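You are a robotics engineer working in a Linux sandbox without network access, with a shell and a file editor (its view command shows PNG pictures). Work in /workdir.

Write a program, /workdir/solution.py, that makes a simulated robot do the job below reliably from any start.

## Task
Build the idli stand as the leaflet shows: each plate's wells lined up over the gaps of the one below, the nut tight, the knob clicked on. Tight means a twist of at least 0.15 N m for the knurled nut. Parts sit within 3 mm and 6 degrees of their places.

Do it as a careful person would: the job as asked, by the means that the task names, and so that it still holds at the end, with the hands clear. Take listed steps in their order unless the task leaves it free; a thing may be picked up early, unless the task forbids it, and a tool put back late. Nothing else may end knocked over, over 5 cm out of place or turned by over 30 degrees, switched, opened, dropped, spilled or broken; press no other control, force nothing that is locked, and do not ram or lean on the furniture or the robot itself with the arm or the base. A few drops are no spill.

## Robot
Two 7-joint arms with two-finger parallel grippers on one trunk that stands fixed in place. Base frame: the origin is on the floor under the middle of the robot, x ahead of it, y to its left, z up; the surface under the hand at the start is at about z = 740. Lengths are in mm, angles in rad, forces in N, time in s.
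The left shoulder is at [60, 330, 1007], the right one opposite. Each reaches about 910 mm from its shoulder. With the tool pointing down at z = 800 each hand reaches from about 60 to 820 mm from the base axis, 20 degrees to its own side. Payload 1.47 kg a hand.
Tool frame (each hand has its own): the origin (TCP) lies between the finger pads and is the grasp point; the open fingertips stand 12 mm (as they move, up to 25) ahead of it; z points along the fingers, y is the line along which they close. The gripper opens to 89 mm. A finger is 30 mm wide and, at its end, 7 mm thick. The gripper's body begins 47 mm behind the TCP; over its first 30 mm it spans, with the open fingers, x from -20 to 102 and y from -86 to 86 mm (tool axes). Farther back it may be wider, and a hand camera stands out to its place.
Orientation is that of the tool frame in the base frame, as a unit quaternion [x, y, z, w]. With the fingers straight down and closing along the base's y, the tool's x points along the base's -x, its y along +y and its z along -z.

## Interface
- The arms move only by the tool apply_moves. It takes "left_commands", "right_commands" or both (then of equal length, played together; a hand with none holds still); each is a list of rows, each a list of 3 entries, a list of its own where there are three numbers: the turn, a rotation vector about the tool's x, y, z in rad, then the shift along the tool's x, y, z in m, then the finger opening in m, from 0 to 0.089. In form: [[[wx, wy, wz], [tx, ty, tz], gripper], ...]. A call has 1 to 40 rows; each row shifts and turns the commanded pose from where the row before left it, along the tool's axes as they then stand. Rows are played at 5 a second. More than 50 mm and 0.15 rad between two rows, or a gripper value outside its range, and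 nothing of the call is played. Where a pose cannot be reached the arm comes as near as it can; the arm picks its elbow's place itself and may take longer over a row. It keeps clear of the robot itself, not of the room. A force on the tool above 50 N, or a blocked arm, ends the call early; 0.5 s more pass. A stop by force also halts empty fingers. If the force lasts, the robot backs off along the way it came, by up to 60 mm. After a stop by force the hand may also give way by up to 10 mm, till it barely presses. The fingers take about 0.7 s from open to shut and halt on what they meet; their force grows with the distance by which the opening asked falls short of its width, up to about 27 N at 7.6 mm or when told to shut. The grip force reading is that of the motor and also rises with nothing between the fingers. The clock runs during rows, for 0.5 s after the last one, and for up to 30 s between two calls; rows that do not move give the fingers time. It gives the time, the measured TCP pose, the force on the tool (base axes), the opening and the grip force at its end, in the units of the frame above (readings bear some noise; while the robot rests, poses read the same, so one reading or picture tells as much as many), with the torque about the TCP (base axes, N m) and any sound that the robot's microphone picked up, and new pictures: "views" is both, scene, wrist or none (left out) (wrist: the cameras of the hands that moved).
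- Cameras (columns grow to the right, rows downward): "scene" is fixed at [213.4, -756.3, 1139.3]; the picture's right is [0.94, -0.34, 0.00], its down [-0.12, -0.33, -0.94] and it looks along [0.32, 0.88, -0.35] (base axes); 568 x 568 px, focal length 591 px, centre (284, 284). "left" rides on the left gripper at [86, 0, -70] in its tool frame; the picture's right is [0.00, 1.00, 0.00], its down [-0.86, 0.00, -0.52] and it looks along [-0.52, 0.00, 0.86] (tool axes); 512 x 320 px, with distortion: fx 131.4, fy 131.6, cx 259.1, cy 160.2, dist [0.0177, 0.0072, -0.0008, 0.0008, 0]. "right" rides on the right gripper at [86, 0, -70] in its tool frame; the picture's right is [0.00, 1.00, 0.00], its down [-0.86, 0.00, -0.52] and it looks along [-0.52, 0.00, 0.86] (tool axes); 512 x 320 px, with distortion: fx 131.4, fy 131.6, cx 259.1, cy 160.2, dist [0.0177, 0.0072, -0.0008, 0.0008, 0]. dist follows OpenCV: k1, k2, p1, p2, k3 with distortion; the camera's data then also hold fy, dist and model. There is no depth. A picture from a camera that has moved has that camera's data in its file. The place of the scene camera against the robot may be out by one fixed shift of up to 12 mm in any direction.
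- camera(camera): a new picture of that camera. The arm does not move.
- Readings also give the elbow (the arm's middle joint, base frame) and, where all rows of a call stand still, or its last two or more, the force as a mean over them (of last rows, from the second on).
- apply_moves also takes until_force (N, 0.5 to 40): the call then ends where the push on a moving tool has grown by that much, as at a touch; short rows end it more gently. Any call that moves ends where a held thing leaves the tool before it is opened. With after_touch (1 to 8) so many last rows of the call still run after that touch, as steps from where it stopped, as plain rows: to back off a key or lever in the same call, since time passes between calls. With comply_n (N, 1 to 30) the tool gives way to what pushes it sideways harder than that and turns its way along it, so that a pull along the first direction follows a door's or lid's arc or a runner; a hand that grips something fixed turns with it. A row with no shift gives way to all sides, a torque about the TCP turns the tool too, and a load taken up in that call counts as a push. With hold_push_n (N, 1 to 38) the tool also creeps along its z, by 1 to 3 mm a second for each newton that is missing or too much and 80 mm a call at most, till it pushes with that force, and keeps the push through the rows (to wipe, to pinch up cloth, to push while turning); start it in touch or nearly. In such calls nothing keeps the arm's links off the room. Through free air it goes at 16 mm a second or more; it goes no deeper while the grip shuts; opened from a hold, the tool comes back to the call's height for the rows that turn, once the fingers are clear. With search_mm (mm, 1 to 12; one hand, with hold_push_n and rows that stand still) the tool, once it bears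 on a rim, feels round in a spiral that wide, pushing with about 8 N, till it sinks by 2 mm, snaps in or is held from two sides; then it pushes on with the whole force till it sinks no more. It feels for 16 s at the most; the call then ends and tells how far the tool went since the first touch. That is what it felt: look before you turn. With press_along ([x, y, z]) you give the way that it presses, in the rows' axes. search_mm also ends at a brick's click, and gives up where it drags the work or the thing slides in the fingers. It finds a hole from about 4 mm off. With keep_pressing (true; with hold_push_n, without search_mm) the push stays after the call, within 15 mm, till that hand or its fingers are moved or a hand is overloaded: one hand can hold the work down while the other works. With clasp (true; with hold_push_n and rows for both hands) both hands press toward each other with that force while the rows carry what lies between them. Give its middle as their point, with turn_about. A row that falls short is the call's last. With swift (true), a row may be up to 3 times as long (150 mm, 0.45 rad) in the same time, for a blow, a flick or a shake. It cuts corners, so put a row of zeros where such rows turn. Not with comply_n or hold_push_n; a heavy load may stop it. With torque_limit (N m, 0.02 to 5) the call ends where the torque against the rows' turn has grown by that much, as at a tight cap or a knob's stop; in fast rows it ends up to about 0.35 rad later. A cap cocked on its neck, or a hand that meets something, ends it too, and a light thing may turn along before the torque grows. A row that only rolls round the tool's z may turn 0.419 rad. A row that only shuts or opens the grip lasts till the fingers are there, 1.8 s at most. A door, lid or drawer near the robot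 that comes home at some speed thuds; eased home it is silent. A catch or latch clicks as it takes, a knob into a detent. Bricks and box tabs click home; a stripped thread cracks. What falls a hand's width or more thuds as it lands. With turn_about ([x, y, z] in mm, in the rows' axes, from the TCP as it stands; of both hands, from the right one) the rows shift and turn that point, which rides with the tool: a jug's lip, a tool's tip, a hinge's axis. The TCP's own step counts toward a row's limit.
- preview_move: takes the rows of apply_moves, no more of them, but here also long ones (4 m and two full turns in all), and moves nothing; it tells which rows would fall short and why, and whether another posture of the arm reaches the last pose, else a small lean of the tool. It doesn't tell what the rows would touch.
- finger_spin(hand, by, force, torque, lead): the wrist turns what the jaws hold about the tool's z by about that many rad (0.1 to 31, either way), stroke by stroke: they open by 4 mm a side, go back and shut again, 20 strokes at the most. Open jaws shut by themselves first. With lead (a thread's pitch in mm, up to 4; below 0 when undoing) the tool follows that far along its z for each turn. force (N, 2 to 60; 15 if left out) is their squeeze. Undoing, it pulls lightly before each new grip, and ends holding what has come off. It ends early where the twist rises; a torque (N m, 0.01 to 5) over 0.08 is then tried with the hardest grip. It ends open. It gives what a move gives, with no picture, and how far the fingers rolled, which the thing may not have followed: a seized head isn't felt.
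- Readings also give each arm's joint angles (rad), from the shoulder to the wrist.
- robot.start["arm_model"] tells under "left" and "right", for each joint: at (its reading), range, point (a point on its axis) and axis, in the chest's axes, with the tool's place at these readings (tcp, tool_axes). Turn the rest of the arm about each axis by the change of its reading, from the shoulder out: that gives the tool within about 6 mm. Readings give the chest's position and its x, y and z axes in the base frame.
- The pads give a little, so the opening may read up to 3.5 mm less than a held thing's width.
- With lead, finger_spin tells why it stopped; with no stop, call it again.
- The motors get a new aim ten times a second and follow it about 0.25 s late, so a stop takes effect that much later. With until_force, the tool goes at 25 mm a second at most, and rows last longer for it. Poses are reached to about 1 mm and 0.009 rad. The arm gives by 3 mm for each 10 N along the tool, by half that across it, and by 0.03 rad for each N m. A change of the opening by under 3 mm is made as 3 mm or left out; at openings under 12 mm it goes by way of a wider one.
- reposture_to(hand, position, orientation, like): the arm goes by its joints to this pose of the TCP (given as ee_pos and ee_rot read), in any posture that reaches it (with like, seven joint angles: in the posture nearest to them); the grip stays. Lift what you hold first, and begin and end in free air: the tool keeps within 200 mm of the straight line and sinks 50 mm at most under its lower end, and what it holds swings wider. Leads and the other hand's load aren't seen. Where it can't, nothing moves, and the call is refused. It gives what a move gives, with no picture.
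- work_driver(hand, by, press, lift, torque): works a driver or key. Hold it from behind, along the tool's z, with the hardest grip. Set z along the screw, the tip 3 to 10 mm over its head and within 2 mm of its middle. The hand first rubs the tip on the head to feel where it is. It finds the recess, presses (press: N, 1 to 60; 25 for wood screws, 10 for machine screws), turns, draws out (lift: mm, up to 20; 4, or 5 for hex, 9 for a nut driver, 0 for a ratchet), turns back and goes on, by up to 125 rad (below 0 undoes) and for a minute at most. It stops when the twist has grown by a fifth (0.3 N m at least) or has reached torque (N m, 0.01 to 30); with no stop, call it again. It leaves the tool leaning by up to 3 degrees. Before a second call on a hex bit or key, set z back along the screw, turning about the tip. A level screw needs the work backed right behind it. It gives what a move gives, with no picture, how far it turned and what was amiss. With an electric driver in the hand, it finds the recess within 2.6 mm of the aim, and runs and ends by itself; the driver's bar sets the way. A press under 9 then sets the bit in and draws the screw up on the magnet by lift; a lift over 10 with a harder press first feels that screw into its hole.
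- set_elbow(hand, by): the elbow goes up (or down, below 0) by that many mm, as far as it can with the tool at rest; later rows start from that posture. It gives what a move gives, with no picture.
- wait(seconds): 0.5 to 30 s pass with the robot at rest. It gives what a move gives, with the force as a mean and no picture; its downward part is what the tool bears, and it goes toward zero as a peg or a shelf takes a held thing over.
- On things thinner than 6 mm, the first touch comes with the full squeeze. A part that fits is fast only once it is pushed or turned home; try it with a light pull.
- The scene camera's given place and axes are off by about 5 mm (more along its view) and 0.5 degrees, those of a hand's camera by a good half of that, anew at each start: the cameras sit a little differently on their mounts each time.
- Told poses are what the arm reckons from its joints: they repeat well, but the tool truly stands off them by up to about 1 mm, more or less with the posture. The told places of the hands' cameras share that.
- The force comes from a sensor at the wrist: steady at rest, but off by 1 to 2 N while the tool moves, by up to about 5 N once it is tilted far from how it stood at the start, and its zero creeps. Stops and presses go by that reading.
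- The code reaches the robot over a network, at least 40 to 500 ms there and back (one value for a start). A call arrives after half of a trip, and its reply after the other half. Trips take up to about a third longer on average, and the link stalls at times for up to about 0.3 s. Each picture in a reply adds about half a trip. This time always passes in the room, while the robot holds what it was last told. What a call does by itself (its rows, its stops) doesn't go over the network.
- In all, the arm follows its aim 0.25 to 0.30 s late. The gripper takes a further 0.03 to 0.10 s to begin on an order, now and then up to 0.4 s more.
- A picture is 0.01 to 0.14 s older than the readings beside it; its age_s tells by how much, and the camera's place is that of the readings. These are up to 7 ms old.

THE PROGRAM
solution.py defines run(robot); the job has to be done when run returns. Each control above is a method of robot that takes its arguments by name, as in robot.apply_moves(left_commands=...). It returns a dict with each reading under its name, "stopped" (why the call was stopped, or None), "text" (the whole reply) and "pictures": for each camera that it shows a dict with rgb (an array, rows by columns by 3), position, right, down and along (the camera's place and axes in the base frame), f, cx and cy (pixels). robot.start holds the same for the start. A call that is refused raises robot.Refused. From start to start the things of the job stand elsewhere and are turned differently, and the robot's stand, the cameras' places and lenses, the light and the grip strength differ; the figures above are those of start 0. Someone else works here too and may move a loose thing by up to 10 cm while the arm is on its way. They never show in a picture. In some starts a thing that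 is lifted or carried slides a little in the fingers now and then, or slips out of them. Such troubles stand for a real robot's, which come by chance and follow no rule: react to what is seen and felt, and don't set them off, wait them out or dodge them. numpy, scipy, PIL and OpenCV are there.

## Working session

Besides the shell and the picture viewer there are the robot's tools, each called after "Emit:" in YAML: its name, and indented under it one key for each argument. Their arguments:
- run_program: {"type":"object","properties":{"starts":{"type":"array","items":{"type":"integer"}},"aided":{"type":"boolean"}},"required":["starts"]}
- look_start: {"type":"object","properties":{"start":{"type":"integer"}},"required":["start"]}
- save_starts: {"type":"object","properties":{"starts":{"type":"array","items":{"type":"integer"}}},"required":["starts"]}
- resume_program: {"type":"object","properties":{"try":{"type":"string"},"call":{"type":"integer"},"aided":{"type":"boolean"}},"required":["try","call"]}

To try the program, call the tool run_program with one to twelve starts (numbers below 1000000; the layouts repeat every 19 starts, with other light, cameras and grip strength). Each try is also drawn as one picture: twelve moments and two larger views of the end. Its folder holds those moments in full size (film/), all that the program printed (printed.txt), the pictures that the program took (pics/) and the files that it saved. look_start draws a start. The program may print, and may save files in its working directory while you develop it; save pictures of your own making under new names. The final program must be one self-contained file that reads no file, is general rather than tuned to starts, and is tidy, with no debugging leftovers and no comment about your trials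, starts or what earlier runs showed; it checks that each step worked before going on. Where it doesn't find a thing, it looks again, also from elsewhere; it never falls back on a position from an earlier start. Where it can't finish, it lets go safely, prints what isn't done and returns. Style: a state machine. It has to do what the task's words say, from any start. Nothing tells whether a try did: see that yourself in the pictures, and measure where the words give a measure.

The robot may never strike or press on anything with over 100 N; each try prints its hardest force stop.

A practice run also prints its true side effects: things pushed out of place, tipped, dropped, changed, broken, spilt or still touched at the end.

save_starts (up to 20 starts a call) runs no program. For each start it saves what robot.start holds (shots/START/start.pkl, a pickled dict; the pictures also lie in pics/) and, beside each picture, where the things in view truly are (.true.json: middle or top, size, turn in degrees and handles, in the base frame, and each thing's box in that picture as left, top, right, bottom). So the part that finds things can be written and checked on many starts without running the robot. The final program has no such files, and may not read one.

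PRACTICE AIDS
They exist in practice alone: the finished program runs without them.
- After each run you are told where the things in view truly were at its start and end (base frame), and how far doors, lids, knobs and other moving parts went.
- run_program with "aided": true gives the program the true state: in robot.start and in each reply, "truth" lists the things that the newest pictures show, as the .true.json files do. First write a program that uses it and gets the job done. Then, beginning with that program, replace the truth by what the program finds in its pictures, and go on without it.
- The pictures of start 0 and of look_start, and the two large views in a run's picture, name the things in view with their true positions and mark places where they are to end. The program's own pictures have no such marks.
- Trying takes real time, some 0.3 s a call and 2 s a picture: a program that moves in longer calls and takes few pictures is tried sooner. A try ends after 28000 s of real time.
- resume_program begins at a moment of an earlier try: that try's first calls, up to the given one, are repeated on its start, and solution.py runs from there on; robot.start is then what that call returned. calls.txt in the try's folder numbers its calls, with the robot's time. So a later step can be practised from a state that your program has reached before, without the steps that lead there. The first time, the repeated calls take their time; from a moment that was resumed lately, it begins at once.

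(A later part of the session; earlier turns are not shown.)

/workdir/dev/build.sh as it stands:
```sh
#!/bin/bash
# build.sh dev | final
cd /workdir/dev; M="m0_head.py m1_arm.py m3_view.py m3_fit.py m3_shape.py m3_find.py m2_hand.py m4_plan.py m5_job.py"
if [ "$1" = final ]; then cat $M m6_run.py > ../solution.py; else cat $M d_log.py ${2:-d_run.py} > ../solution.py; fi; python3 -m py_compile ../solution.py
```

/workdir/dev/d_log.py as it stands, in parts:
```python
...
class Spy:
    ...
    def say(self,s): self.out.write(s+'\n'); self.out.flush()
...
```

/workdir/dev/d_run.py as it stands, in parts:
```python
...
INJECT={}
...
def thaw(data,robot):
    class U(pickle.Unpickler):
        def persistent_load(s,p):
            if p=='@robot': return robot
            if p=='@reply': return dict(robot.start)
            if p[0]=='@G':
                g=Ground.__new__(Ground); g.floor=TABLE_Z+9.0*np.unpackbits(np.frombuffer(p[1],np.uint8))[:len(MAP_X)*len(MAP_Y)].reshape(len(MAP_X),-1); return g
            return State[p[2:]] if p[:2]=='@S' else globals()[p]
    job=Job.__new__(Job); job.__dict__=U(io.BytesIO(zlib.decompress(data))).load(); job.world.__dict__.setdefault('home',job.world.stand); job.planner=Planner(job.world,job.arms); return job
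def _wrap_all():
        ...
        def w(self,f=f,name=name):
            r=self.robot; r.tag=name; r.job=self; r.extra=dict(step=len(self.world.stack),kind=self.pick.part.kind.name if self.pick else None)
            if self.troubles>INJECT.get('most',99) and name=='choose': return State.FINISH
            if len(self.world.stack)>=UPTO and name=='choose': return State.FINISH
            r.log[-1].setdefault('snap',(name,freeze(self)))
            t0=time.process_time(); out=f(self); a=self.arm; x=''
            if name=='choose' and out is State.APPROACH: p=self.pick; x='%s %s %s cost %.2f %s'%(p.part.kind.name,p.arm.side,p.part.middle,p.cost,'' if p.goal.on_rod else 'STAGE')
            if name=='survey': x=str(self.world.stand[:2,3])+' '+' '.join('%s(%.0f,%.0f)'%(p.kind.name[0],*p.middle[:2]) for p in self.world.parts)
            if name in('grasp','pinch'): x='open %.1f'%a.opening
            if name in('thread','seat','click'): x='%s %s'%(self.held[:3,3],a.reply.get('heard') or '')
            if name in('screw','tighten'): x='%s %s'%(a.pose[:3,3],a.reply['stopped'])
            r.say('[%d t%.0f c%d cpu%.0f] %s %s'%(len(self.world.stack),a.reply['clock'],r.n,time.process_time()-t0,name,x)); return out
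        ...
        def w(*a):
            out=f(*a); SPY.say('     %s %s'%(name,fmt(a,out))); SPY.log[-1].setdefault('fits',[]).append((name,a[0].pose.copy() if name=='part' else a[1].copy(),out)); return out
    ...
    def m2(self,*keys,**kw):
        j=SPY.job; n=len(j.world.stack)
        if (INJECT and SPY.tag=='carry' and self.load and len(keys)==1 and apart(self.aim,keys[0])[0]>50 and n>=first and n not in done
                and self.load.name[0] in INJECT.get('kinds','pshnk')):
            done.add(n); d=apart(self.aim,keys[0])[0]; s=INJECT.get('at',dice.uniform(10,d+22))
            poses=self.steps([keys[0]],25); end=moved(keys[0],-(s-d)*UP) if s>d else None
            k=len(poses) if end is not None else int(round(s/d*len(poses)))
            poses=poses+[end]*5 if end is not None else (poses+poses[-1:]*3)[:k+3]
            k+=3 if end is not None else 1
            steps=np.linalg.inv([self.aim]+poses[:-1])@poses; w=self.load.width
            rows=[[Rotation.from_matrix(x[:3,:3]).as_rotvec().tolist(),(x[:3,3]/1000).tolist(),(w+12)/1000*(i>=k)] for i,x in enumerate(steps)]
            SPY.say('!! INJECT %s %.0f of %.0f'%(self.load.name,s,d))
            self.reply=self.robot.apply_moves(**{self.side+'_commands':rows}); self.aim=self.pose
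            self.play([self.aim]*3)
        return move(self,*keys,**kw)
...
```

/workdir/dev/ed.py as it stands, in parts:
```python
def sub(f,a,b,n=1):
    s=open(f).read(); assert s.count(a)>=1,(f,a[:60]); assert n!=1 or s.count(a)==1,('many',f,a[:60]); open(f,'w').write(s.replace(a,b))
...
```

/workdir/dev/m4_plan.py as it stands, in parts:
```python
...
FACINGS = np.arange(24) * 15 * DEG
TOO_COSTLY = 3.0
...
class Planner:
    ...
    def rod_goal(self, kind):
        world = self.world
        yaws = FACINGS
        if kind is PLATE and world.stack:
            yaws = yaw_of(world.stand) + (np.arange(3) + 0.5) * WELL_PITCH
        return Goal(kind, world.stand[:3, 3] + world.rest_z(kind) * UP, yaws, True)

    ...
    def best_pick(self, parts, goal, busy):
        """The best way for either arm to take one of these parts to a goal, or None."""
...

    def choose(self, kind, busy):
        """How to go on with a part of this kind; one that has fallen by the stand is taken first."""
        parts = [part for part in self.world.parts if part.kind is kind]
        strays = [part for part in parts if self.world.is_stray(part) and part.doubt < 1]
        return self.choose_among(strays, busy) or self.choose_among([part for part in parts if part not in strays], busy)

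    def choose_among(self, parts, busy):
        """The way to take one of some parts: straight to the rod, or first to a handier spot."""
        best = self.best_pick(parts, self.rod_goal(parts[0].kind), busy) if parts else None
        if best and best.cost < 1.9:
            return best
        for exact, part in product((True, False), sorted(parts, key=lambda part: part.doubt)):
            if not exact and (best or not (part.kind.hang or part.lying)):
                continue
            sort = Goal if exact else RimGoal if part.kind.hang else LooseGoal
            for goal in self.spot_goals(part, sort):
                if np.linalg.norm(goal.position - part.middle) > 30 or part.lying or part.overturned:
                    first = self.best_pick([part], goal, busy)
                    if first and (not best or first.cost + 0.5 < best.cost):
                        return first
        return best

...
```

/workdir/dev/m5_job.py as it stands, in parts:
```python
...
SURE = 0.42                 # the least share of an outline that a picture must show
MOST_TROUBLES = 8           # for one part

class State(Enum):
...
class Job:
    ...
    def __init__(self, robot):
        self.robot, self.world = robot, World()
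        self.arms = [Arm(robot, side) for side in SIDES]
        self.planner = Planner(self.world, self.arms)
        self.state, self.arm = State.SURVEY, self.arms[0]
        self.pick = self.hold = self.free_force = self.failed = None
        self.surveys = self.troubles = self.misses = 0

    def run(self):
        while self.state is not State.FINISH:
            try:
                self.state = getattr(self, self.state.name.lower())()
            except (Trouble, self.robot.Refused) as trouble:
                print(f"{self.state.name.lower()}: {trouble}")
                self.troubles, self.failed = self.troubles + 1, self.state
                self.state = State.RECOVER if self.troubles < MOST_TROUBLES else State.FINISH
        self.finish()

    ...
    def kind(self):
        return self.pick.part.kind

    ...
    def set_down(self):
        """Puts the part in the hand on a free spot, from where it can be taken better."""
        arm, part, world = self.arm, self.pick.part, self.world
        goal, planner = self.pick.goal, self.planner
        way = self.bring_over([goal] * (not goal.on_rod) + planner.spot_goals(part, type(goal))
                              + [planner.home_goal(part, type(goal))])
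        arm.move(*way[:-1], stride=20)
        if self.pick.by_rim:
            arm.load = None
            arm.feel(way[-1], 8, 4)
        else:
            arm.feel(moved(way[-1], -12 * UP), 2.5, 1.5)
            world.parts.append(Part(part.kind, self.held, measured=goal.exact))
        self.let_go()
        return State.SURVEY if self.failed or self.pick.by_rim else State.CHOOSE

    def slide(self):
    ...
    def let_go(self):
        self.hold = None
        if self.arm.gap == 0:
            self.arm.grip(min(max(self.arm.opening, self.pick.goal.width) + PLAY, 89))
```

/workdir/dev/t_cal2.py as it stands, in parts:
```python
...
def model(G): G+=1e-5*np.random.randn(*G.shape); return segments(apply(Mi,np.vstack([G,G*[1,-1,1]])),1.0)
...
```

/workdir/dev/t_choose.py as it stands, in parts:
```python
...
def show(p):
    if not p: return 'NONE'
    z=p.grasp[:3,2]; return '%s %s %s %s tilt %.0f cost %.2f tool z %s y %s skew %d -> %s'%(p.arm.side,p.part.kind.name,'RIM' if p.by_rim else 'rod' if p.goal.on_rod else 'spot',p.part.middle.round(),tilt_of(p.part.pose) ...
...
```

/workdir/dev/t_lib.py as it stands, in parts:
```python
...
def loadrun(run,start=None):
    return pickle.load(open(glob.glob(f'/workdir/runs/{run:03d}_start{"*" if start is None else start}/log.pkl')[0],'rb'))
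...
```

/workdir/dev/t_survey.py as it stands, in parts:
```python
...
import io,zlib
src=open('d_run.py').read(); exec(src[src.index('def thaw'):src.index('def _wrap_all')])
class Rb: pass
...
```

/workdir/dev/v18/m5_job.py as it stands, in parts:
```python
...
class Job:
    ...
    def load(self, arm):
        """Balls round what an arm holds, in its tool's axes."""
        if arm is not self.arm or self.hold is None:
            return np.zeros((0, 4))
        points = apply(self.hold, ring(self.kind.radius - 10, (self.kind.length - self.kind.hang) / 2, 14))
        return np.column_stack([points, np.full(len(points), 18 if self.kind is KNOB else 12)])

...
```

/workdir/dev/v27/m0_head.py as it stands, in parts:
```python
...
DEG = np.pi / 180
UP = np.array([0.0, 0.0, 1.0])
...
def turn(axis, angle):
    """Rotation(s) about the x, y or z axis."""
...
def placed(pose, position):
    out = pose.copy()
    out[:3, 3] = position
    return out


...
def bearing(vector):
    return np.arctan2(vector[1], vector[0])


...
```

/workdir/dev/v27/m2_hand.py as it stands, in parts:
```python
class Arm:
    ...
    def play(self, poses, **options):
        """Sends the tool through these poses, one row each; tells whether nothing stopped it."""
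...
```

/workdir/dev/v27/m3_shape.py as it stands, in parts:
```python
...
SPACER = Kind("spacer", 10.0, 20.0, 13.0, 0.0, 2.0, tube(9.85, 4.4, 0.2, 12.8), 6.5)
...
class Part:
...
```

```bash
cd /workdir/dev; grep -v "stand \[" ../runs/030_start151/trace.txt | cut -c1-150 | head -50
```

```text
!! choose: no spacer is in sight and in reach
[9 t1087 c525 cpu0] recover 
     feel False [490.7   0.5 894.6] dF [0.3 0.1 0. ]
     feel False [455.9  -5.8 863. ] dF [ 2.6  0.1 -0.9]
[8 t1115 c535 cpu1] slide 
     feel True [455.8  -6.5 862.1] dF [-1.2 -0.2  2. ]
     held [ 0.  -0.  -0.5] 9.1 deg [58.]
     feel True [455.9  -6.3 861.7] dF [0.2 0.  1.2]
     held [0. 0. 0.] 0.2 deg [59.]
[8 t1125 c541 cpu1] seat [455.8  -6.3 861.7] 
[9 t1128 c543 cpu0] release 
[9 t1128 c543 cpu1] choose spacer left [560.1  29.6 746.5] cost 0.87 
     part [567.9  30.1 748.9] tilt 90 [76. 74.]
[9 t1152 c555 cpu1] approach 
[9 t1152 c555 cpu4] choose spacer left [561.5  30.9 749. ] cost 0.78 STAGE
     part [568.1  31.1 746.4] tilt 91 [77. 73.]
     part [568.2  31.4 747.2] tilt 91 [76. 73. 85.]
[9 t1174 c564 cpu0] approach 
[9 t1183 c570 cpu0] grasp open 13.2
     feel True [ 393.9 -170.1  745.9] dF [0.  0.1 0.8]
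[9 t1197 c574 cpu0] set_down 
[9 t1265 c620 cpu4] survey [455.2  -6.4] h(547,-253) s(395,-170) n(595,-130) k(599,-388)
[9 t1265 c620 cpu2] choose spacer right [ 395.  -169.9  755.5] cost 0.58 
     part [ 397.4 -163.1  757.4] tilt 90 [85. 79.]
[9 t1278 c625 cpu1] approach 
[9 t1278 c625 cpu3] choose spacer right [ 394.1 -168.7  757.5] cost 1.10 STAGE
     part [ 399.  -165.2  756.3] tilt 89 [81. 84.]
     part [ 398.7 -165.2  756. ] tilt 88 [78. 82. 70.]
[9 t1298 c633 cpu0] approach 
     held [-0.   0.   0.3] 0.0 deg [76.]
[9 t1306 c638 cpu0] grasp open 18.4
     feel True [ 394.1 -168.6  756. ] dF [-0.1 -0.1  0.6]
[9 t1316 c642 cpu0] set_down 
[9 t1316 c642 cpu3] choose spacer right [ 392.4 -174.9  756.2] cost 0.50 STAGE
     part [ 394.8 -167.7  755.7] tilt 92 [77. 79.]
[9 t1332 c649 cpu0] approach 
[9 t1332 c649 cpu2] choose spacer right [ 392.9 -174.   755.4] cost 1.38 STAGE
     part [ 394.6 -167.8  756.2] tilt 94 [77. 77.]
     part [ 394.8 -167.6  755.3] tilt 90 [77. 75. 76.]
[9 t1345 c655 cpu0] approach 
     feel True [ 388.6 -189.   775.5] dF [0.4 0.  0.4]
     held [0.  0.  0.3] 0.0 deg [65.]
[9 t1355 c661 cpu0] grasp open 18.4
     feel True [ 393.5 -170.7  755.6] dF [ 0.5 -0.1  0.7]
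[9 t1364 c665 cpu0] set_down 
[9 t1364 c665 cpu2] choose spacer right [ 393.5 -177.2  755.6] cost 1.66 
     part [ 394.  -170.3  755. ] tilt 90 [77. 75.]
     part [ 393.7 -170.7  755.8] tilt 91 [76. 75. 77.]
[9 t1382 c674 cpu0] approach 
     feel True [ 394.4 -191.8  776.8] dF [0.1 0.1 0.2]
```

```bash
cd /workdir/dev; export OMP_NUM_THREADS=1; cat > t_tmp.py <<'E'
from t_survey import *
for run,st,c in ((30,151,620),(27,133,300),(27,146,300),(27,145,300)):
  L=loadrun(run,st); e=[e for e in L if 'snap' in e and e['call']>=c and e['snap'][0]=='choose'][0]
  r=Rb(); r.start=e; job=thaw(e['snap'][1],r); w=job.world; pl=job.planner
  if w.stack[-1] is SPACER: w.stack.pop()
  w.parts=[p for p in w.parts if p.kind is not SPACER]; print(st,w.stand[:2,3],len(w.stack))
  for spot in sorted(w.spots,key=lambda s:np.hypot(*s[:2]))[:3]:
    out=[]; t0=time.time()
    for yaw in np.arange(90,270,22.5)*DEG:
        p=Part(SPACER,placed(turn('z',yaw)@turn('y',90*DEG),spot+10*UP)); k=pl.best_pick([p],pl.rod_goal(SPACER),job.arm)
        out.append('%s%.1f'%(k.arm.side[0],k.cost) if k else ' -- ')
    print('  ',spot.round(),' '.join(out),'%.0fs'%(time.time()-t0),[round(bearing(a.model.shoulder-spot)/DEG)%360 for a in job.arms])
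E
python3 t_tmp.py
```

```text
151 [455.18  -6.43] 9
   [ 394. -170.  748.] r1.2 r1.1 r1.1 r1.2 l1.0 l1.3  --  r2.2 9s [124, 206]
   [395. 189. 748.] l1.1 l1.9 l3.7 r1.7 r1.0 r0.9 l1.1 l1.1 8s [157, 237]
   [ 393. -342.  748.] r1.0 r1.2 l1.1 l1.3 r1.8 r1.2 r1.0 r1.0 10s [116, 178]
133 [571.77 111.22] 9
   [444. -70. 748.] r1.0 r0.9 r0.9 r0.9 l1.1 l1.0 l1.3 r1.5 13s [134, 214]
   [ 445. -241.  748.] r1.0 r1.0 r1.1 l1.0 l1.1 r1.9 r1.3 r1.0 11s [124, 193]
   [443. 290. 748.] l1.1 l1.2 l2.3 l1.9 r1.5 r1.2 l1.1 l1.0 13s [174, 238]
146 [662.44 201.64] 9
   [527.  30. 748.] r1.0 l1.0 r0.9 r1.0 l0.9 l1.0 l0.9 r1.0 11s [147, 218]
   [478. 228. 739.] l0.9 l1.1 l1.9 r2.7 r1.1 r1.1 l1.0 l0.9 7s [166, 233]
   [ 529. -143.  748.] l1.1 r1.0 r1.0 l1.0 l1.0 l1.0 r1.4 l1.0 11s [135, 202]
145 [516.34 115.11] 9
   [392. -68. 748.] r1.2 r0.9 r0.9 r0.9 l1.0 l0.9 l1.2 r2.1 13s [130, 218]
   [ 391. -243.  748.] l1.0 r0.9 r1.0 l1.0 l1.3 r1.6 l1.0 l0.9 13s [120, 195]
   [393. 459. 748.] l1.1 l0.9 l0.9 l1.1 l1.4 l1.9 r1.5 l1.2 17s [201, 247]
```

```bash
cd /workdir/dev; cat > /tmp/e.py <<'E'
import sys; sys.path.insert(0,'.')
from ed import *
sub('m4_plan.py','''                    first = self.best_pick([part], goal, busy)
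                    if first and (not''','''                    first = self.best_pick([part], goal, busy)
                    if first and exact and part.lying:
                        first = self.best_pick([part], replace(goal, yaws=self.handy_yaws(part, goal, busy)), busy)
                    if first and (not''')
sub('m4_plan.py','''    def choose(self, kind, busy):''','''    def handy_yaws(self, part, goal, busy):
        """The yaws in which a part on its side is best laid on a spot, to go from there to the rod."""
        yaws, costs, pose = FACINGS[::3], [], part.pose
        for yaw in yaws:
            part.pose = placed(turn("z", yaw) @ turn("y", np.pi / 2), goal.position + part.kind.radius * UP)
            pick = self.best_pick([part], self.rod_goal(part.kind), busy)
            costs.append(pick.cost if pick else np.inf)
        part.pose = pose
        return yaws[np.array(costs) < min(min(costs) + 0.3, TOO_COSTLY)]

    def choose(self, kind, busy):''')
sub('m5_job.py','MOST_TROUBLES = 8           # for one part','MOST_SETBACKS = 12          # troubles and puttings-down, for one part')
sub('m5_job.py','''        while self.state is not State.FINISH:
''','''        while self.state is not State.FINISH and self.setbacks < MOST_SETBACKS:
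''')
sub('m5_job.py','''                self.troubles, self.failed = self.troubles + 1, self.state
                self.state = State.RECOVER if self.troubles < MOST_TROUBLES else State.FINISH
''','''                self.setbacks, self.failed, self.state = self.setbacks + 1, self.state, State.RECOVER
''')
sub('m5_job.py','self.troubles','self.setbacks',0)
sub('m5_job.py','''        self.let_go()
        return State.SURVEY if self.failed or''','''        self.let_go()
        self.setbacks += 1
        return State.SURVEY if self.failed or''')
sub('d_run.py','self.troubles>','self.setbacks>')
sub('d_run.py',"job.world.__dict__.setdefault('home',job.world.stand);","job.world.__dict__.setdefault('home',job.world.stand); job.__dict__.setdefault('setbacks',0);")
sub('d_run.py',"""        if (INJECT and SPY.tag=='carry' and self.load and len(keys)==1""","""        if INJECT and SPY.tag=='carry' and self.load and len(keys)>1 and n>=first and n not in done and self.load.name[0] in INJECT.get('kinds','pshnk') and dice.random()<INJECT.get('low',0):
            done.add(n); poses=self.steps(keys,22); k=int(dice.integers(2,len(poses)+1)); SPY.say('!! INJECT low %s %d of %d'%(self.load.name,k,len(poses)))
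            lo=max(0,k-36); self.play(poses[:lo]); poses=(poses+poses[-1:]*3)[lo:k+3]; k+=1-lo
            steps=np.linalg.inv([self.aim]+poses[:-1])@poses; w=self.load.width
            rows=[[Rotation.from_matrix(x[:3,:3]).as_rotvec().tolist(),(x[:3,3]/1000).tolist(),(w+12)/1000*(i>=k)] for i,x in enumerate(steps)]
            self.reply=self.robot.apply_moves(**{self.side+'_commands':rows}); self.aim=self.pose
            self.play([self.aim]*3)
        if (INJECT and SPY.tag=='carry' and self.load and len(keys)==1""")
E
python3 /tmp/e.py; grep -n "setbacks" m5_job.py; export OMP_NUM_THREADS=1; cat > t_tmp.py <<'E'
from t_choose import *
for c in (625,642):
  L=loadrun(30,151); e=[e for e in L if 'snap' in e and e['call']>=c and e['snap'][0]=='choose'][0]
  r=Rb(); r.start=e; job=thaw(e['snap'][1],r); t0=time.time(); p=job.planner.choose(SPACER,job.arm); print(show(p),p.goal.yaws/DEG,time.time()-t0)
E
python3 t_tmp.py
```

```text
50:        self.surveys = self.setbacks = self.misses = 0
53:        while self.state is not State.FINISH and self.setbacks < MOST_SETBACKS:
58:                self.setbacks, self.failed, self.state = self.setbacks + 1, self.state, State.RECOVER
409:        self.setbacks = self.misses = self.surveys = 0
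451:                self.setbacks = 0
469:        self.setbacks += 1
right spacer spot [ 394. -169.  757.] tilt 90 cost 1.12 tool z [ 0.2  0.3 -0.9] y [ 0.9 -0.5 -0. ] skew 0 -> [ 394. -170.  748.] [  0.  90. 135. 180. 270. 315.] 16.424179553985596
right spacer spot [ 392. -175.  756.] tilt 88 cost 0.50 tool z [ 0.2  0.8 -0.6] y [ 1.  -0.3 -0. ] skew 0 -> [ 394. -170.  748.] [  0.  90. 135. 180. 270. 315.] 16.724308252334595
```

```bash
cd /workdir/dev; ./build.sh dev; echo "INJECT=dict(kinds='nk',low=0.4)" >> ../solution.py
```

```text
(no output)
```

Emit:
run_program:
  starts: [153,154,155,156,157,161,162,163,166,167,168,170]
  aided: true

```text
start 153: the program ran to its end; ended at 1460 s after 655 calls; force stops 11, the hardest at 81 N; side effects: none; picture: runs/031_start153/film.png
truly, at the start (base frame, mm): idli stand foot middle [482.0, 54.0, 832.0], turned -116.0 degrees; idli plate middle [393.0, 411.0, 759.0], turned 100.0 degrees; brass spacer middle [500.0, 459.0, 755.0], turned 169.0 degrees; idli plate middle [393.0, 239.0, 759.0], turned 165.0 degrees; brass spacer middle [535.0, 200.0, 759.0], turned 90.0 degrees; idli plate middle [547.0, 325.0, 759.0], turned 130.0 degrees; brass spacer middle [595.0, 200.0, 759.0], turned 90.0 degrees; idli plate middle [376.0, -124.0, 759.0], turned -170.0 degrees; brass spacer middle [517.0, -84.0, 759.0], turned 90.0 degrees; idli plate middle [377.0, -296.0, 759.0], turned 115.0 degrees; brass spacer middle [519.0, -334.0, 759.0], turned 90.0 degrees; drip hood middle [530.0, -209.0, 759.0], turned 90.0 degrees; knurled nut middle [577.0, -83.0, 755.0], turned 90.0 degrees; black lifting knob middle [579.0, -333.0, 764.0], turned 90.0 degrees; hood board middle [453.0, -209.0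, 749.0], turned -90.0 degrees; plate board middle [470.0, 325.0, 749.0], turned -90.0 degrees
truly, at the end (base frame, mm): idli stand foot middle [380.0, -123.0, 841.0], turned -89.0 degrees; idli plate middle [380.0, -123.0, 848.0], turned 118.0 degrees; idli plate middle [380.0, -123.0, 776.0], turned 178.0 degrees; idli plate middle [381.0, -123.0, 824.0], turned 178.0 degrees; idli plate middle [380.0, -123.0, 800.0], turned -122.0 degrees; idli plate middle [381.0, -123.0, 872.0], turned 59.0 degrees; drip hood middle [381.0, -123.0, 896.0], turned 128.0 degrees; knurled nut middle [380.0, -123.0, 919.0], turned 127.0 degrees; black lifting knob middle [603.0, -326.0, 764.0], turned 108.0 degrees; plate board middle [470.0, 325.0, 749.0], turned -90.0 degrees; folded orange t-shirt middle [485.0, -744.0, 771.0], turned -89.0 degrees; folded white t-shirt middle [495.0, -740.0, 750.0], turned -91.0 degrees; red napkin middle [627.0, 627.0, 755.0], its own corners [[659.0, 660.0, 741.0], [709.0, 610.0, 741.0], [672.0, 549.0, 741.0], [536.0, 702.0, 741.0]], 32% lying open; hood board middle [469.0, -206.0, 749.0], turned -90.0 degrees
Not done: nut (step 12), knob (step 13)

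start 154: the program ran to its end; ended at 2135 s after 981 calls; force stops 0; side effects: none; picture: runs/031_start154/film.png
truly, at the start (base frame, mm): idli stand foot middle [589.0, 219.0, 832.0], turned -81.0 degrees; idli plate middle [493.0, 561.0, 759.0], turned 100.0 degrees; brass spacer middle [714.0, 605.0, 755.0], turned -167.0 degrees; idli plate middle [493.0, 389.0, 759.0], turned 165.0 degrees; brass spacer middle [658.0, 346.0, 755.0], turned 154.0 degrees; idli plate middle [647.0, 475.0, 759.0], turned 130.0 degrees; brass spacer middle [695.0, 350.0, 759.0], turned 90.0 degrees; idli plate middle [493.0, 31.0, 759.0], turned -170.0 degrees; brass spacer middle [635.0, 70.0, 759.0], turned 90.0 degrees; idli plate middle [493.0, -141.0, 759.0], turned 115.0 degrees; brass spacer middle [660.0, -163.0, 755.0], turned 66.0 degrees; drip hood middle [647.0, -55.0, 759.0], turned 90.0 degrees; knurled nut middle [695.0, 70.0, 755.0], turned 90.0 degrees; black lifting knob middle [718.0, -178.0, 764.0], turned -13.0 degrees; plate board middle [570.0, 475.0, 749.0], turned -90.0 degrees; hood board middle [570.0, -55.0, 749.0], turned -90.0 degrees
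truly, at the end (base frame, mm): idli stand foot middle [588.0, 220.0, 832.0], turned -81.0 degrees; idli plate middle [588.0, 220.0, 839.0], turned 17.0 degrees; idli plate middle [588.0, 220.0, 791.0], turned 137.0 degrees; idli plate middle [587.0, 220.0, 815.0], turned 77.0 degrees; idli plate middle [588.0, 221.0, 767.0], turned -164.0 degrees; idli plate middle [588.0, 221.0, 863.0], turned -163.0 degrees; drip hood middle [588.0, 221.0, 888.0], turned 95.0 degrees; knurled nut middle [609.0, 167.0, 880.0], turned 97.0 degrees; black lifting knob middle [718.0, -178.0, 764.0], turned -13.0 degrees; plate board middle [570.0, 475.0, 749.0], turned -90.0 degrees; folded orange t-shirt middle [585.0, -594.0, 771.0], turned -89.0 degrees; folded white t-shirt middle [595.0, -590.0, 750.0], turned -91.0 degrees
Not done: nut (step 12), knob (step 13)

start 155: the program ran to its end; ended at 2489 s after 1116 calls; force stops 0; side effects: none; picture: runs/031_start155/film.png
truly, at the start (base frame, mm): idli stand foot middle [633.0, 64.0, 832.0], turned 90.0 degrees; idli plate middle [543.0, 411.0, 759.0], turned 100.0 degrees; brass spacer middle [714.0, 465.0, 755.0], turned -105.0 degrees; idli plate middle [543.0, 239.0, 759.0], turned 165.0 degrees; brass spacer middle [690.0, 184.0, 757.0], turned 35.0 degrees; idli plate middle [697.0, 325.0, 759.0], turned 130.0 degrees; brass spacer middle [745.0, 200.0, 759.0], turned 90.0 degrees; idli plate middle [542.0, -124.0, 759.0], turned -170.0 degrees; brass spacer middle [881.0, -223.0, 746.0], turned -89.0 degrees; idli plate middle [543.0, -296.0, 759.0], turned 115.0 degrees; brass spacer middle [683.0, -317.0, 755.0], turned -149.0 degrees; drip hood middle [697.0, -210.0, 759.0],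 turned 90.0 degrees; knurled nut middle [744.0, -85.0, 755.0], turned 90.0 degrees; black lifting knob middle [745.0, -335.0, 764.0], turned 90.0 degrees; folded orange t-shirt middle [635.0, -744.0, 771.0], turned -89.0 degrees; folded white t-shirt middle [645.0, -740.0, 750.0], turned -91.0 degrees
truly, at the end (base frame, mm): idli stand foot middle [633.0, 65.0, 832.0], turned 90.0 degrees; idli plate middle [633.0, 65.0, 839.0], turned 136.0 degrees; idli plate middle [633.0, 65.0, 791.0], turned 136.0 degrees; idli plate middle [633.0, 64.0, 815.0], turned 76.0 degrees; idli plate middle [633.0, 65.0, 767.0], turned -164.0 degrees; idli plate middle [633.0, 64.0, 863.0], turned 76.0 degrees; drip hood middle [633.0, 65.0, 887.0], turned 84.0 degrees; knurled nut middle [539.0, -125.0, 762.0], turned 30.0 degrees; black lifting knob middle [745.0, -335.0, 764.0], turned 90.0 degrees; striped tea towel middle [166.0, 830.0, 987.0], its own corners [[307.0, 837.0, 862.0], [32.0, 843.0, 861.0], [32.0, 821.0, 870.0], [305.0, 825.0, 869.0]], 6% lying open; plate board middle [620.0, 325.0, 749.0], turned -90.0 degrees
Not done: nut (step 12), knob (step 13)

start 156: the program ran to its end; ended at 2056 s after 796 calls; force stops 0; side effects: none; picture: runs/031_start156/film.png
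truly, at the start (base frame, mm): idli stand foot middle [571.0, 112.0, 832.0], turned -103.0 degrees; idli plate middle [493.0, 461.0, 759.0], turned 100.0 degrees; brass spacer middle [672.0, 535.0, 755.0], turned 15.0 degrees; idli plate middle [493.0, 289.0, 759.0], turned 165.0 degrees; brass spacer middle [635.0, 250.0, 759.0], turned 90.0 degrees; idli plate middle [647.0, 375.0, 759.0], turned 130.0 degrees; brass spacer middle [695.0, 250.0, 759.0], turned 90.0 degrees; idli plate middle [486.0, -71.0, 759.0], turned -171.0 degrees; brass spacer middle [628.0, -34.0, 759.0], turned 89.0 degrees; idli plate middle [482.0, -243.0, 759.0], turned 114.0 degrees; brass spacer middle [748.0, -197.0, 746.0], turned 180.0 degrees; drip hood middle [638.0, -160.0, 759.0], turned 89.0 degrees; knurled nut middle [805.0, -170.0, 746.0], turned -10.0 degrees; black lifting knob middle [675.0, -267.0, 764.0], turned 43.0 degrees; folded orange t-shirt middle [585.0, -694.0, 771.0], turned -89.0 degrees; folded white t-shirt middle [595.0, -690.0, 750.0], turned -91.0 degrees
truly, at the end (base frame, mm): idli stand foot middle [572.0, 115.0, 832.0], turned -112.0 degrees; idli plate middle [572.0, 115.0, 863.0], turned 59.0 degrees; idli plate middle [572.0, 115.0, 791.0], turned 120.0 degrees; idli plate middle [572.0, 114.0, 839.0], turned 120.0 degrees; idli plate middle [572.0, 115.0, 767.0], turned -179.0 degrees; idli plate middle [572.0, 114.0, 815.0], turned 60.0 degrees; drip hood middle [572.0, 115.0, 887.0], turned 115.0 degrees; knurled nut middle [572.0, 115.0, 902.0], turned -60.0 degrees; black lifting knob middle [572.0, 115.0, 928.0], turned 137.0 degrees; plate board middle [570.0, 375.0, 749.0], turned -90.0 degrees; folded orange t-shirt middle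 [585.0, -694.0, 771.0], turned -89.0 degrees; folded white t-shirt middle [595.0, -690.0, 750.0], turned -91.0 degrees
The idli stand is built.

start 157: the program ran to its end; ended at 2471 s after 1104 calls; force stops 0; side effects: idli knob on the floor; picture: runs/031_start157/film.png
truly, at the start (base frame, mm): idli stand foot middle [433.0, 101.0, 832.0], turned -86.0 degrees; idli plate middle [355.0, 547.0, 756.0], turned 40.0 degrees; brass spacer middle [501.0, 537.0, 755.0], turned 1.0 degrees; idli plate middle [343.0, 289.0, 759.0], turned 165.0 degrees; brass spacer middle [492.0, 334.0, 755.0], turned 105.0 degrees; idli plate middle [604.0, 441.0, 756.0], turned -87.0 degrees; brass spacer middle [477.0, 237.0, 758.0], turned 111.0 degrees; idli plate middle [343.0, -69.0, 759.0], turned -170.0 degrees; brass spacer middle [485.0, -30.0, 759.0], turned 90.0 degrees; idli plate middle [343.0, -241.0, 759.0], turned 115.0 degrees; brass spacer middle [596.0, -218.0, 746.0], turned 75.0 degrees; drip hood middle [497.0, -155.0, 759.0], turned 90.0 degrees; knurled nut middle [560.0, -27.0, 755.0], turned -142.0 degrees; black lifting knob middle [545.0, -280.0, 764.0], turned 90.0 degrees; hood board middle [420.0, -155.0, 749.0], turned -90.0 degrees; plate board middle [420.0, 375.0, 749.0], turned -90.0 degrees
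truly, at the end (base frame, mm): idli stand foot middle [413.0, 123.0, 832.0], turned -95.0 degrees; idli plate middle [413.0, 123.0, 815.0], turned 20.0 degrees; idli plate middle [413.0, 123.0, 767.0], turned 141.0 degrees; idli plate middle [414.0, 123.0, 838.0], turned -161.0 degrees; idli plate middle [413.0, 123.0, 791.0], turned -159.0 degrees; idli plate middle [413.0, 123.0, 862.0], turned 19.0 degrees; drip hood middle [413.0, 123.0, 886.0], turned 72.0 degrees; knurled nut middle [413.0, 123.0, 902.0], turned 97.0 degrees; plate board middle [420.0, 375.0, 749.0], turned -90.0 degrees; folded orange t-shirt middle [435.0, -695.0, 771.0], turned -89.0 degrees; folded white t-shirt middle [445.0, -690.0, 750.0], turned -91.0 degrees; red napkin middle [577.0, 677.0, 755.0], its own corners [[609.0, 710.0, 741.0], [659.0, 660.0, 741.0], [622.0, 599.0, 741.0], [486.0, 752.0, 741.0]], 32% lying open; hood board middle [420.0, -155.0, 749.0], turned -90.0 degrees
Not done: knob (step 13)

start 161: the program ran to its end; ended at 1222 s after 591 calls; force stops 0; side effects: none; picture: runs/031_start161/film.png
truly, at the start (base frame, mm): idli stand foot middle [440.0, 66.0, 832.0], turned -9.0 degrees; idli plate middle [393.0, 411.0, 759.0], turned 100.0 degrees; brass spacer middle [620.0, 496.0, 751.0], turned -15.0 degrees; idli plate middle [393.0, 239.0, 759.0], turned 165.0 degrees; brass spacer middle [548.0, 192.0, 758.0], turned -150.0 degrees; idli plate middle [547.0, 325.0, 759.0], turned 130.0 degrees; brass spacer middle [595.0, 200.0, 759.0], turned 90.0 degrees; idli plate middle [391.0, -114.0, 759.0], turned -172.0 degrees; brass spacer middle [534.0, -80.0, 759.0], turned 88.0 degrees; idli plate middle [386.0, -286.0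, 759.0], turned 113.0 degrees; brass spacer middle [526.0, -330.0, 759.0], turned 88.0 degrees; drip hood middle [542.0, -205.0, 759.0], turned 88.0 degrees; knurled nut middle [743.0, -261.0, 746.0], turned -148.0 degrees; black lifting knob middle [600.0, -335.0, 764.0], turned 106.0 degrees; hood board middle [465.0, -203.0, 749.0], turned -92.0 degrees; plate board middle [470.0, 325.0, 749.0], turned -90.0 degrees
truly, at the end (base frame, mm): idli stand foot middle [441.0, 66.0, 832.0], turned -9.0 degrees; idli plate middle [441.0, 66.0, 839.0], turned 104.0 degrees; idli plate middle [441.0, 67.0, 767.0], turned 164.0 degrees; idli plate middle [441.0, 66.0, 815.0], turned 163.0 degrees; idli plate middle [441.0, 66.0, 791.0], turned -137.0 degrees; idli plate middle [441.0, 66.0, 863.0], turned 164.0 degrees; drip hood middle [441.0, 66.0, 887.0], turned 101.0 degrees; knurled nut middle [441.0, 67.0, 903.0], turned 32.0 degrees; black lifting knob middle [600.0, -335.0, 764.0], turned 106.0 degrees; plate board middle [470.0, 325.0, 749.0], turned -90.0 degrees; folded orange t-shirt middle [485.0, -744.0, 771.0], turned -89.0 degrees; folded white t-shirt middle [495.0, -740.0, 750.0], turned -91.0 degrees; red napkin middle [627.0, 627.0, 754.0], its own corners [[659.0, 660.0, 741.0], [709.0, 610.0, 741.0], [669.0, 553.0, 741.0], [536.0, 702.0, 741.0]], 32% lying open; hood board middle [465.0, -203.0, 749.0], turned -92.0 degrees
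Not done: nut (step 12), knob (step 13)

start 162: the program ran to its end; ended at 1911 s after 885 calls; force stops 0; side effects: none; picture: runs/031_start162/film.png
truly, at the start (base frame, mm): idli stand foot middle [661.0, 5.0, 832.0], turned -10.0 degrees; idli plate middle [500.0, 374.0, 759.0], turned 174.0 degrees; brass spacer middle [627.0, 408.0, 755.0], turned -118.0 degrees; idli plate middle [543.0, 189.0, 759.0], turned 165.0 degrees; brass spacer middle [685.0, 150.0, 759.0], turned 90.0 degrees; idli plate middle [697.0, 275.0, 759.0], turned 130.0 degrees; brass spacer middle [761.0, 146.0, 757.0], turned 94.0 degrees; idli plate middle [543.0, -169.0, 759.0], turned -170.0 degrees; brass spacer middle [685.0, -130.0, 759.0], turned 90.0 degrees; idli plate middle [543.0, -341.0, 759.0], turned 115.0 degrees; brass spacer middle [685.0, -380.0, 759.0], turned 90.0 degrees; drip hood middle [697.0, -255.0, 759.0], turned 90.0 degrees; knurled nut middle [849.0, -344.0, 746.0], turned -110.0 degrees; black lifting knob middle [737.0, -373.0, 764.0], turned 42.0 degrees; plate board middle [620.0, 275.0, 749.0], turned -90.0 degrees; folded orange t-shirt middle [635.0, -794.0, 771.0], turned -89.0 degrees
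truly, at the end (base frame, mm): idli stand foot middle [661.0, 5.0, 832.0], turned -10.0 degrees; idli plate middle [661.0, 5.0, 863.0], turned 164.0 degrees; idli plate middle [661.0, 6.0, 767.0], turned 165.0 degrees; idli plate middle [662.0, 5.0, 839.0], turned 104.0 degrees; idli plate middle [661.0, 6.0, 791.0], turned -135.0 degrees; idli plate middle [661.0, 6.0, 815.0], turned 164.0 degrees; drip hood middle [661.0, 6.0, 887.0], turned 83.0 degrees; knurled nut middle [647.0, -67.0, 754.0], turned 22.0 degrees; black lifting knob middle [737.0, -373.0, 764.0], turned 42.0 degrees; striped tea towel middle [166.0, 780.0, 987.0], its own corners [[307.0, 787.0, 862.0], [32.0, 793.0, 861.0], [32.0, 771.0, 870.0], [305.0, 775.0, 869.0]], 6% lying open; plate board middle [620.0, 275.0, 749.0], turned -90.0 degrees; hood board middle [620.0, -255.0, 749.0], turned -90.0 degrees
Not done: nut (step 12), knob (step 13)

start 163: the program ran to its end; ended at 1669 s after 616 calls; force stops 0; side effects: none; picture: runs/031_start163/film.png
truly, at the start (base frame, mm): idli stand foot middle [615.0, 106.0, 832.0], turned -99.0 degrees; idli plate middle [543.0, 461.0, 759.0], turned 100.0 degrees; brass spacer middle [730.0, 509.0, 755.0], turned 94.0 degrees; idli plate middle [543.0, 289.0, 759.0], turned 165.0 degrees; brass spacer middle [685.0, 250.0, 759.0], turned 90.0 degrees; idli plate middle [697.0, 375.0, 759.0], turned 130.0 degrees; brass spacer middle [745.0, 250.0, 759.0], turned 90.0 degrees; idli plate middle [537.0, -71.0, 759.0], turned -173.0 degrees; brass spacer middle [882.0, -191.0, 746.0], turned 142.0 degrees; idli plate middle [528.0, -243.0, 759.0], turned 112.0 degrees; brass spacer middle [795.0, -275.0, 746.0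], turned 115.0 degrees; drip hood middle [687.0, -166.0, 759.0], turned 87.0 degrees; knurled nut middle [741.0, -43.0, 755.0], turned 87.0 degrees; black lifting knob middle [728.0, -293.0, 764.0], turned 87.0 degrees; hood board middle [610.0, -162.0, 749.0], turned -93.0 degrees; plate board middle [620.0, 375.0, 749.0], turned -90.0 degrees
truly, at the end (base frame, mm): idli stand foot middle [616.0, 107.0, 832.0], turned -102.0 degrees; idli plate middle [617.0, 107.0, 839.0], turned 11.0 degrees; idli plate middle [616.0, 106.0, 791.0], turned 132.0 degrees; idli plate middle [616.0, 107.0, 815.0], turned 71.0 degrees; idli plate middle [616.0, 106.0, 767.0], turned -168.0 degrees; idli plate middle [617.0, 107.0, 863.0], turned 71.0 degrees; drip hood middle [617.0, 107.0, 886.0], turned 92.0 degrees; knurled nut middle [616.0, 107.0, 902.0], turned 16.0 degrees; black lifting knob middle [616.0, 107.0, 928.0], turned -67.0 degrees; plate board middle [620.0, 375.0, 749.0], turned -90.0 degrees; folded orange t-shirt middle [635.0, -695.0, 771.0], turned -89.0 degrees; folded white t-shirt middle [645.0, -691.0, 750.0], turned -91.0 degrees
The idli stand is built.

start 166: the program ran to its end; ended at 1839 s after 920 calls; force stops 0; side effects: none; picture: runs/031_start166/film.png
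truly, at the start (base frame, mm): idli stand foot middle [643.0, 165.0, 832.0], turned -88.0 degrees; idli plate middle [490.0, 574.0, 759.0], turned -80.0 degrees; brass spacer middle [633.0, 583.0, 755.0], turned -17.0 degrees; idli plate middle [543.0, 339.0, 759.0], turned 165.0 degrees; brass spacer middle [687.0, 282.0, 755.0], turned 118.0 degrees; idli plate middle [697.0, 425.0, 759.0], turned 130.0 degrees; brass spacer middle [745.0, 300.0, 759.0], turned 90.0 degrees; idli plate middle [528.0, -20.0, 759.0], turned -169.0 degrees; brass spacer middle [670.0, 20.0, 759.0], turned 91.0 degrees; idli plate middle [530.0, -192.0, 759.0], turned 116.0 degrees; brass spacer middle [672.0, -230.0, 759.0], turned 91.0 degrees; drip hood middle [683.0, -105.0, 759.0], turned 91.0 degrees; knurled nut middle [730.0, 21.0, 755.0], turned 91.0 degrees; black lifting knob middle [798.0, -215.0, 755.0], turned -180.0 degrees; plate board middle [620.0, 425.0, 749.0], turned -90.0 degrees; folded orange t-shirt middle [635.0, -644.0, 771.0], turned -89.0 degrees
truly, at the end (base frame, mm): idli stand foot middle [643.0, 164.0, 832.0], turned -88.0 degrees; idli plate middle [643.0, 164.0, 863.0], turned 180.0 degrees; idli plate middle [643.0, 163.0, 815.0], turned -180.0 degrees; idli plate middle [643.0, 163.0, 839.0], turned 120.0 degrees; idli plate middle [643.0, 163.0, 767.0], turned -180.0 degrees; idli plate middle [643.0, 164.0, 791.0], turned 120.0 degrees; drip hood middle [643.0, 164.0, 887.0], turned 95.0 degrees; knurled nut middle [796.0, 132.0, 753.0], turned 179.0 degrees; black lifting knob middle [798.0, -215.0, 755.0], turned -180.0 degrees; plate board middle [620.0, 425.0, 749.0], turned -90.0 degrees; folded orange t-shirt middle [635.0, -644.0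, 771.0], turned -89.0 degrees; folded white t-shirt middle [645.0, -640.0, 750.0], turned -91.0 degrees
Not done: nut (step 12), knob (step 13)

start 167: the program ran to its end; ended at 2503 s after 1151 calls; force stops 0; side effects: none; picture: runs/031_start167/film.png
truly, at the start (base frame, mm): idli stand foot middle [460.0, 210.0, 832.0], turned -90.0 degrees; idli plate middle [343.0, 561.0, 759.0], turned 100.0 degrees; brass spacer middle [558.0, 608.0, 755.0], turned -128.0 degrees; idli plate middle [277.0, 218.0, 750.0], turned -109.0 degrees; brass spacer middle [464.0, 333.0, 755.0], turned -32.0 degrees; idli plate middle [497.0, 475.0, 759.0], turned 130.0 degrees; brass spacer middle [545.0, 350.0, 759.0], turned 90.0 degrees; idli plate middle [344.0, 25.0, 759.0], turned -171.0 degrees; brass spacer middle [670.0, -56.0, 746.0], turned 143.0 degrees; idli plate middle [340.0, -147.0, 759.0], turned 114.0 degrees; brass spacer middle [481.0, -189.0, 759.0], turned 89.0 degrees; drip hood middle [496.0, -65.0, 759.0], turned 89.0 degrees; knurled nut middle [547.0, 59.0, 755.0], turned 89.0 degrees; black lifting knob middle [541.0, -191.0, 764.0], turned 89.0 degrees; hood board middle [419.0, -63.0, 749.0], turned -91.0 degrees; plate board middle [420.0, 475.0, 749.0], turned -90.0 degrees
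truly, at the end (base frame, mm): idli stand foot middle [460.0, 209.0, 832.0], turned -90.0 degrees; idli plate middle [461.0, 209.0, 863.0], turned 136.0 degrees; idli plate middle [460.0, 209.0, 767.0], turned -106.0 degrees; idli plate middle [461.0, 210.0, 815.0], turned 135.0 degrees; idli plate middle [461.0, 209.0, 791.0], turned -166.0 degrees; idli plate middle [460.0, 209.0, 839.0], turned 76.0 degrees; drip hood middle [460.0, 209.0, 887.0], turned 82.0 degrees; black lifting knob middle [541.0, -191.0, 764.0], turned 89.0 degrees; folded orange t-shirt middle [435.0, -595.0, 771.0], turned -89.0 degrees; plate board middle [420.0, 475.0, 749.0], turned -90.0 degrees; folded white t-shirt middle [445.0, -591.0, 750.0], turned -91.0 degrees
Not done: nut (step 12), knob (step 13)

start 168: the program ran to its end; ended at 2429 s after 1150 calls; force stops 2, the hardest at 52 N; side effects: none; picture: runs/031_start168/film.png
truly, at the start (base frame, mm): idli stand foot middle [523.0, 111.0, 832.0], turned -174.0 degrees; idli plate middle [385.0, 427.0, 759.0], turned -25.0 degrees; brass spacer middle [591.0, 552.0, 749.0], turned 21.0 degrees; idli plate middle [347.0, 209.0, 755.0], turned -1.0 degrees; brass spacer middle [562.0, 318.0, 755.0], turned 10.0 degrees; idli plate middle [637.0, 424.0, 757.0], turned 4.0 degrees; brass spacer middle [517.0, 295.0, 755.0], turned -122.0 degrees; idli plate middle [393.0, -69.0, 759.0], turned -170.0 degrees; brass spacer middle [535.0, -30.0, 759.0], turned 90.0 degrees; idli plate middle [380.0, -253.0, 759.0], turned 94.0 degrees; brass spacer middle [535.0, -280.0, 759.0], turned 90.0 degrees; drip hood middle [547.0, -155.0, 759.0], turned 90.0 degrees; knurled nut middle [702.0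, -222.0, 746.0], turned -59.0 degrees; black lifting knob middle [595.0, -280.0, 764.0], turned 90.0 degrees; hood board middle [470.0, -155.0, 749.0], turned -90.0 degrees; plate board middle [470.0, 375.0, 749.0], turned -90.0 degrees
truly, at the end (base frame, mm): idli stand foot middle [525.0, 114.0, 832.0], turned -176.0 degrees; idli plate middle [525.0, 114.0, 839.0], turned -2.0 degrees; idli plate middle [525.0, 114.0, 791.0], turned -2.0 degrees; idli plate middle [525.0, 115.0, 863.0], turned -62.0 degrees; idli plate middle [524.0, 114.0, 767.0], turned 178.0 degrees; idli plate middle [525.0, 114.0, 815.0], turned 58.0 degrees; drip hood middle [525.0, 115.0, 886.0], turned 96.0 degrees; knurled nut middle [525.0, 114.0, 902.0], turned -128.0 degrees; black lifting knob middle [525.0, 114.0, 928.0], turned 146.0 degrees; plate board middle [470.0, 375.0, 749.0], turned -90.0 degrees; folded orange t-shirt middle [485.0, -694.0, 771.0], turned -89.0 degrees; folded white t-shirt middle [495.0, -690.0, 750.0], turned -91.0 degrees; red napkin middle [627.0, 677.0, 755.0], its own corners [[659.0, 710.0, 741.0], [709.0, 660.0, 741.0], [672.0, 599.0, 741.0], [536.0, 752.0, 741.0]], 32% lying open
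The idli stand is built.

start 170: the program ran to its end; ended at 2130 s after 866 calls; force stops 0; side effects: none; picture: runs/031_start170/film.png
truly, at the start (base frame, mm): idli stand foot middle [489.0, 4.0, 832.0], turned 106.0 degrees; idli plate middle [341.0, 424.0, 757.0], turned 89.0 degrees; brass spacer middle [574.0, 407.0, 755.0], turned 27.0 degrees; idli plate middle [393.0, 189.0, 759.0], turned 165.0 degrees; brass spacer middle [535.0, 150.0, 759.0], turned 90.0 degrees; idli plate middle [547.0, 275.0, 759.0], turned 130.0 degrees; brass spacer middle [577.0, 148.0, 755.0], turned -137.0 degrees; idli plate middle [393.0, -169.0, 759.0], turned -170.0 degrees; brass spacer middle [535.0, -130.0, 759.0], turned 90.0 degrees; idli plate middle [393.0, -341.0, 759.0], turned 115.0 degrees; brass spacer middle [549.0, -369.0, 755.0], turned 92.0 degrees; drip hood middle [547.0, -255.0, 759.0], turned 90.0 degrees; knurled nut middle [595.0, -130.0, 755.0], turned 90.0 degrees; black lifting knob middle [595.0, -380.0, 764.0], turned 90.0 degrees; hood board middle [470.0, -255.0, 749.0], turned -90.0 degrees; plate board middle [470.0, 275.0, 749.0], turned -90.0 degrees
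truly, at the end (base frame, mm): idli stand foot middle [489.0, 6.0, 832.0], turned 100.0 degrees; idli plate middle [490.0, 6.0, 863.0], turned 144.0 degrees; idli plate middle [490.0, 6.0, 767.0], turned 144.0 degrees; idli plate middle [489.0, 6.0, 839.0], turned 84.0 degrees; idli plate middle [489.0, 6.0, 791.0], turned -156.0 degrees; idli plate middle [489.0, 6.0, 815.0], turned 144.0 degrees; brass spacer middle [489.0, 5.0, 879.0], turned 113.0 degrees; drip hood middle [489.0, 6.0, 887.0], turned 80.0 degrees; knurled nut middle [489.0, 6.0, 902.0], turned 23.0 degrees; black lifting knob middle [489.0, 6.0, 928.0], turned -87.0 degrees; plate board middle [470.0, 275.0, 749.0], turned -90.0 degrees; hood board middle [470.0, -255.0, 749.0], turned -90.0 degrees; red napkin middle [628.0, 577.0, 755.0], its own corners [[659.0, 610.0, 741.0], [709.0, 560.0, 741.0], [672.0, 499.0, 741.0], [536.0, 652.0, 741.0]], 32% lying open; folded orange t-shirt middle [485.0, -794.0, 771.0], turned -89.0 degrees; folded white t-shirt middle [495.0, -790.0, 750.0], turned -91.0 degrees
The idli stand is built.
```

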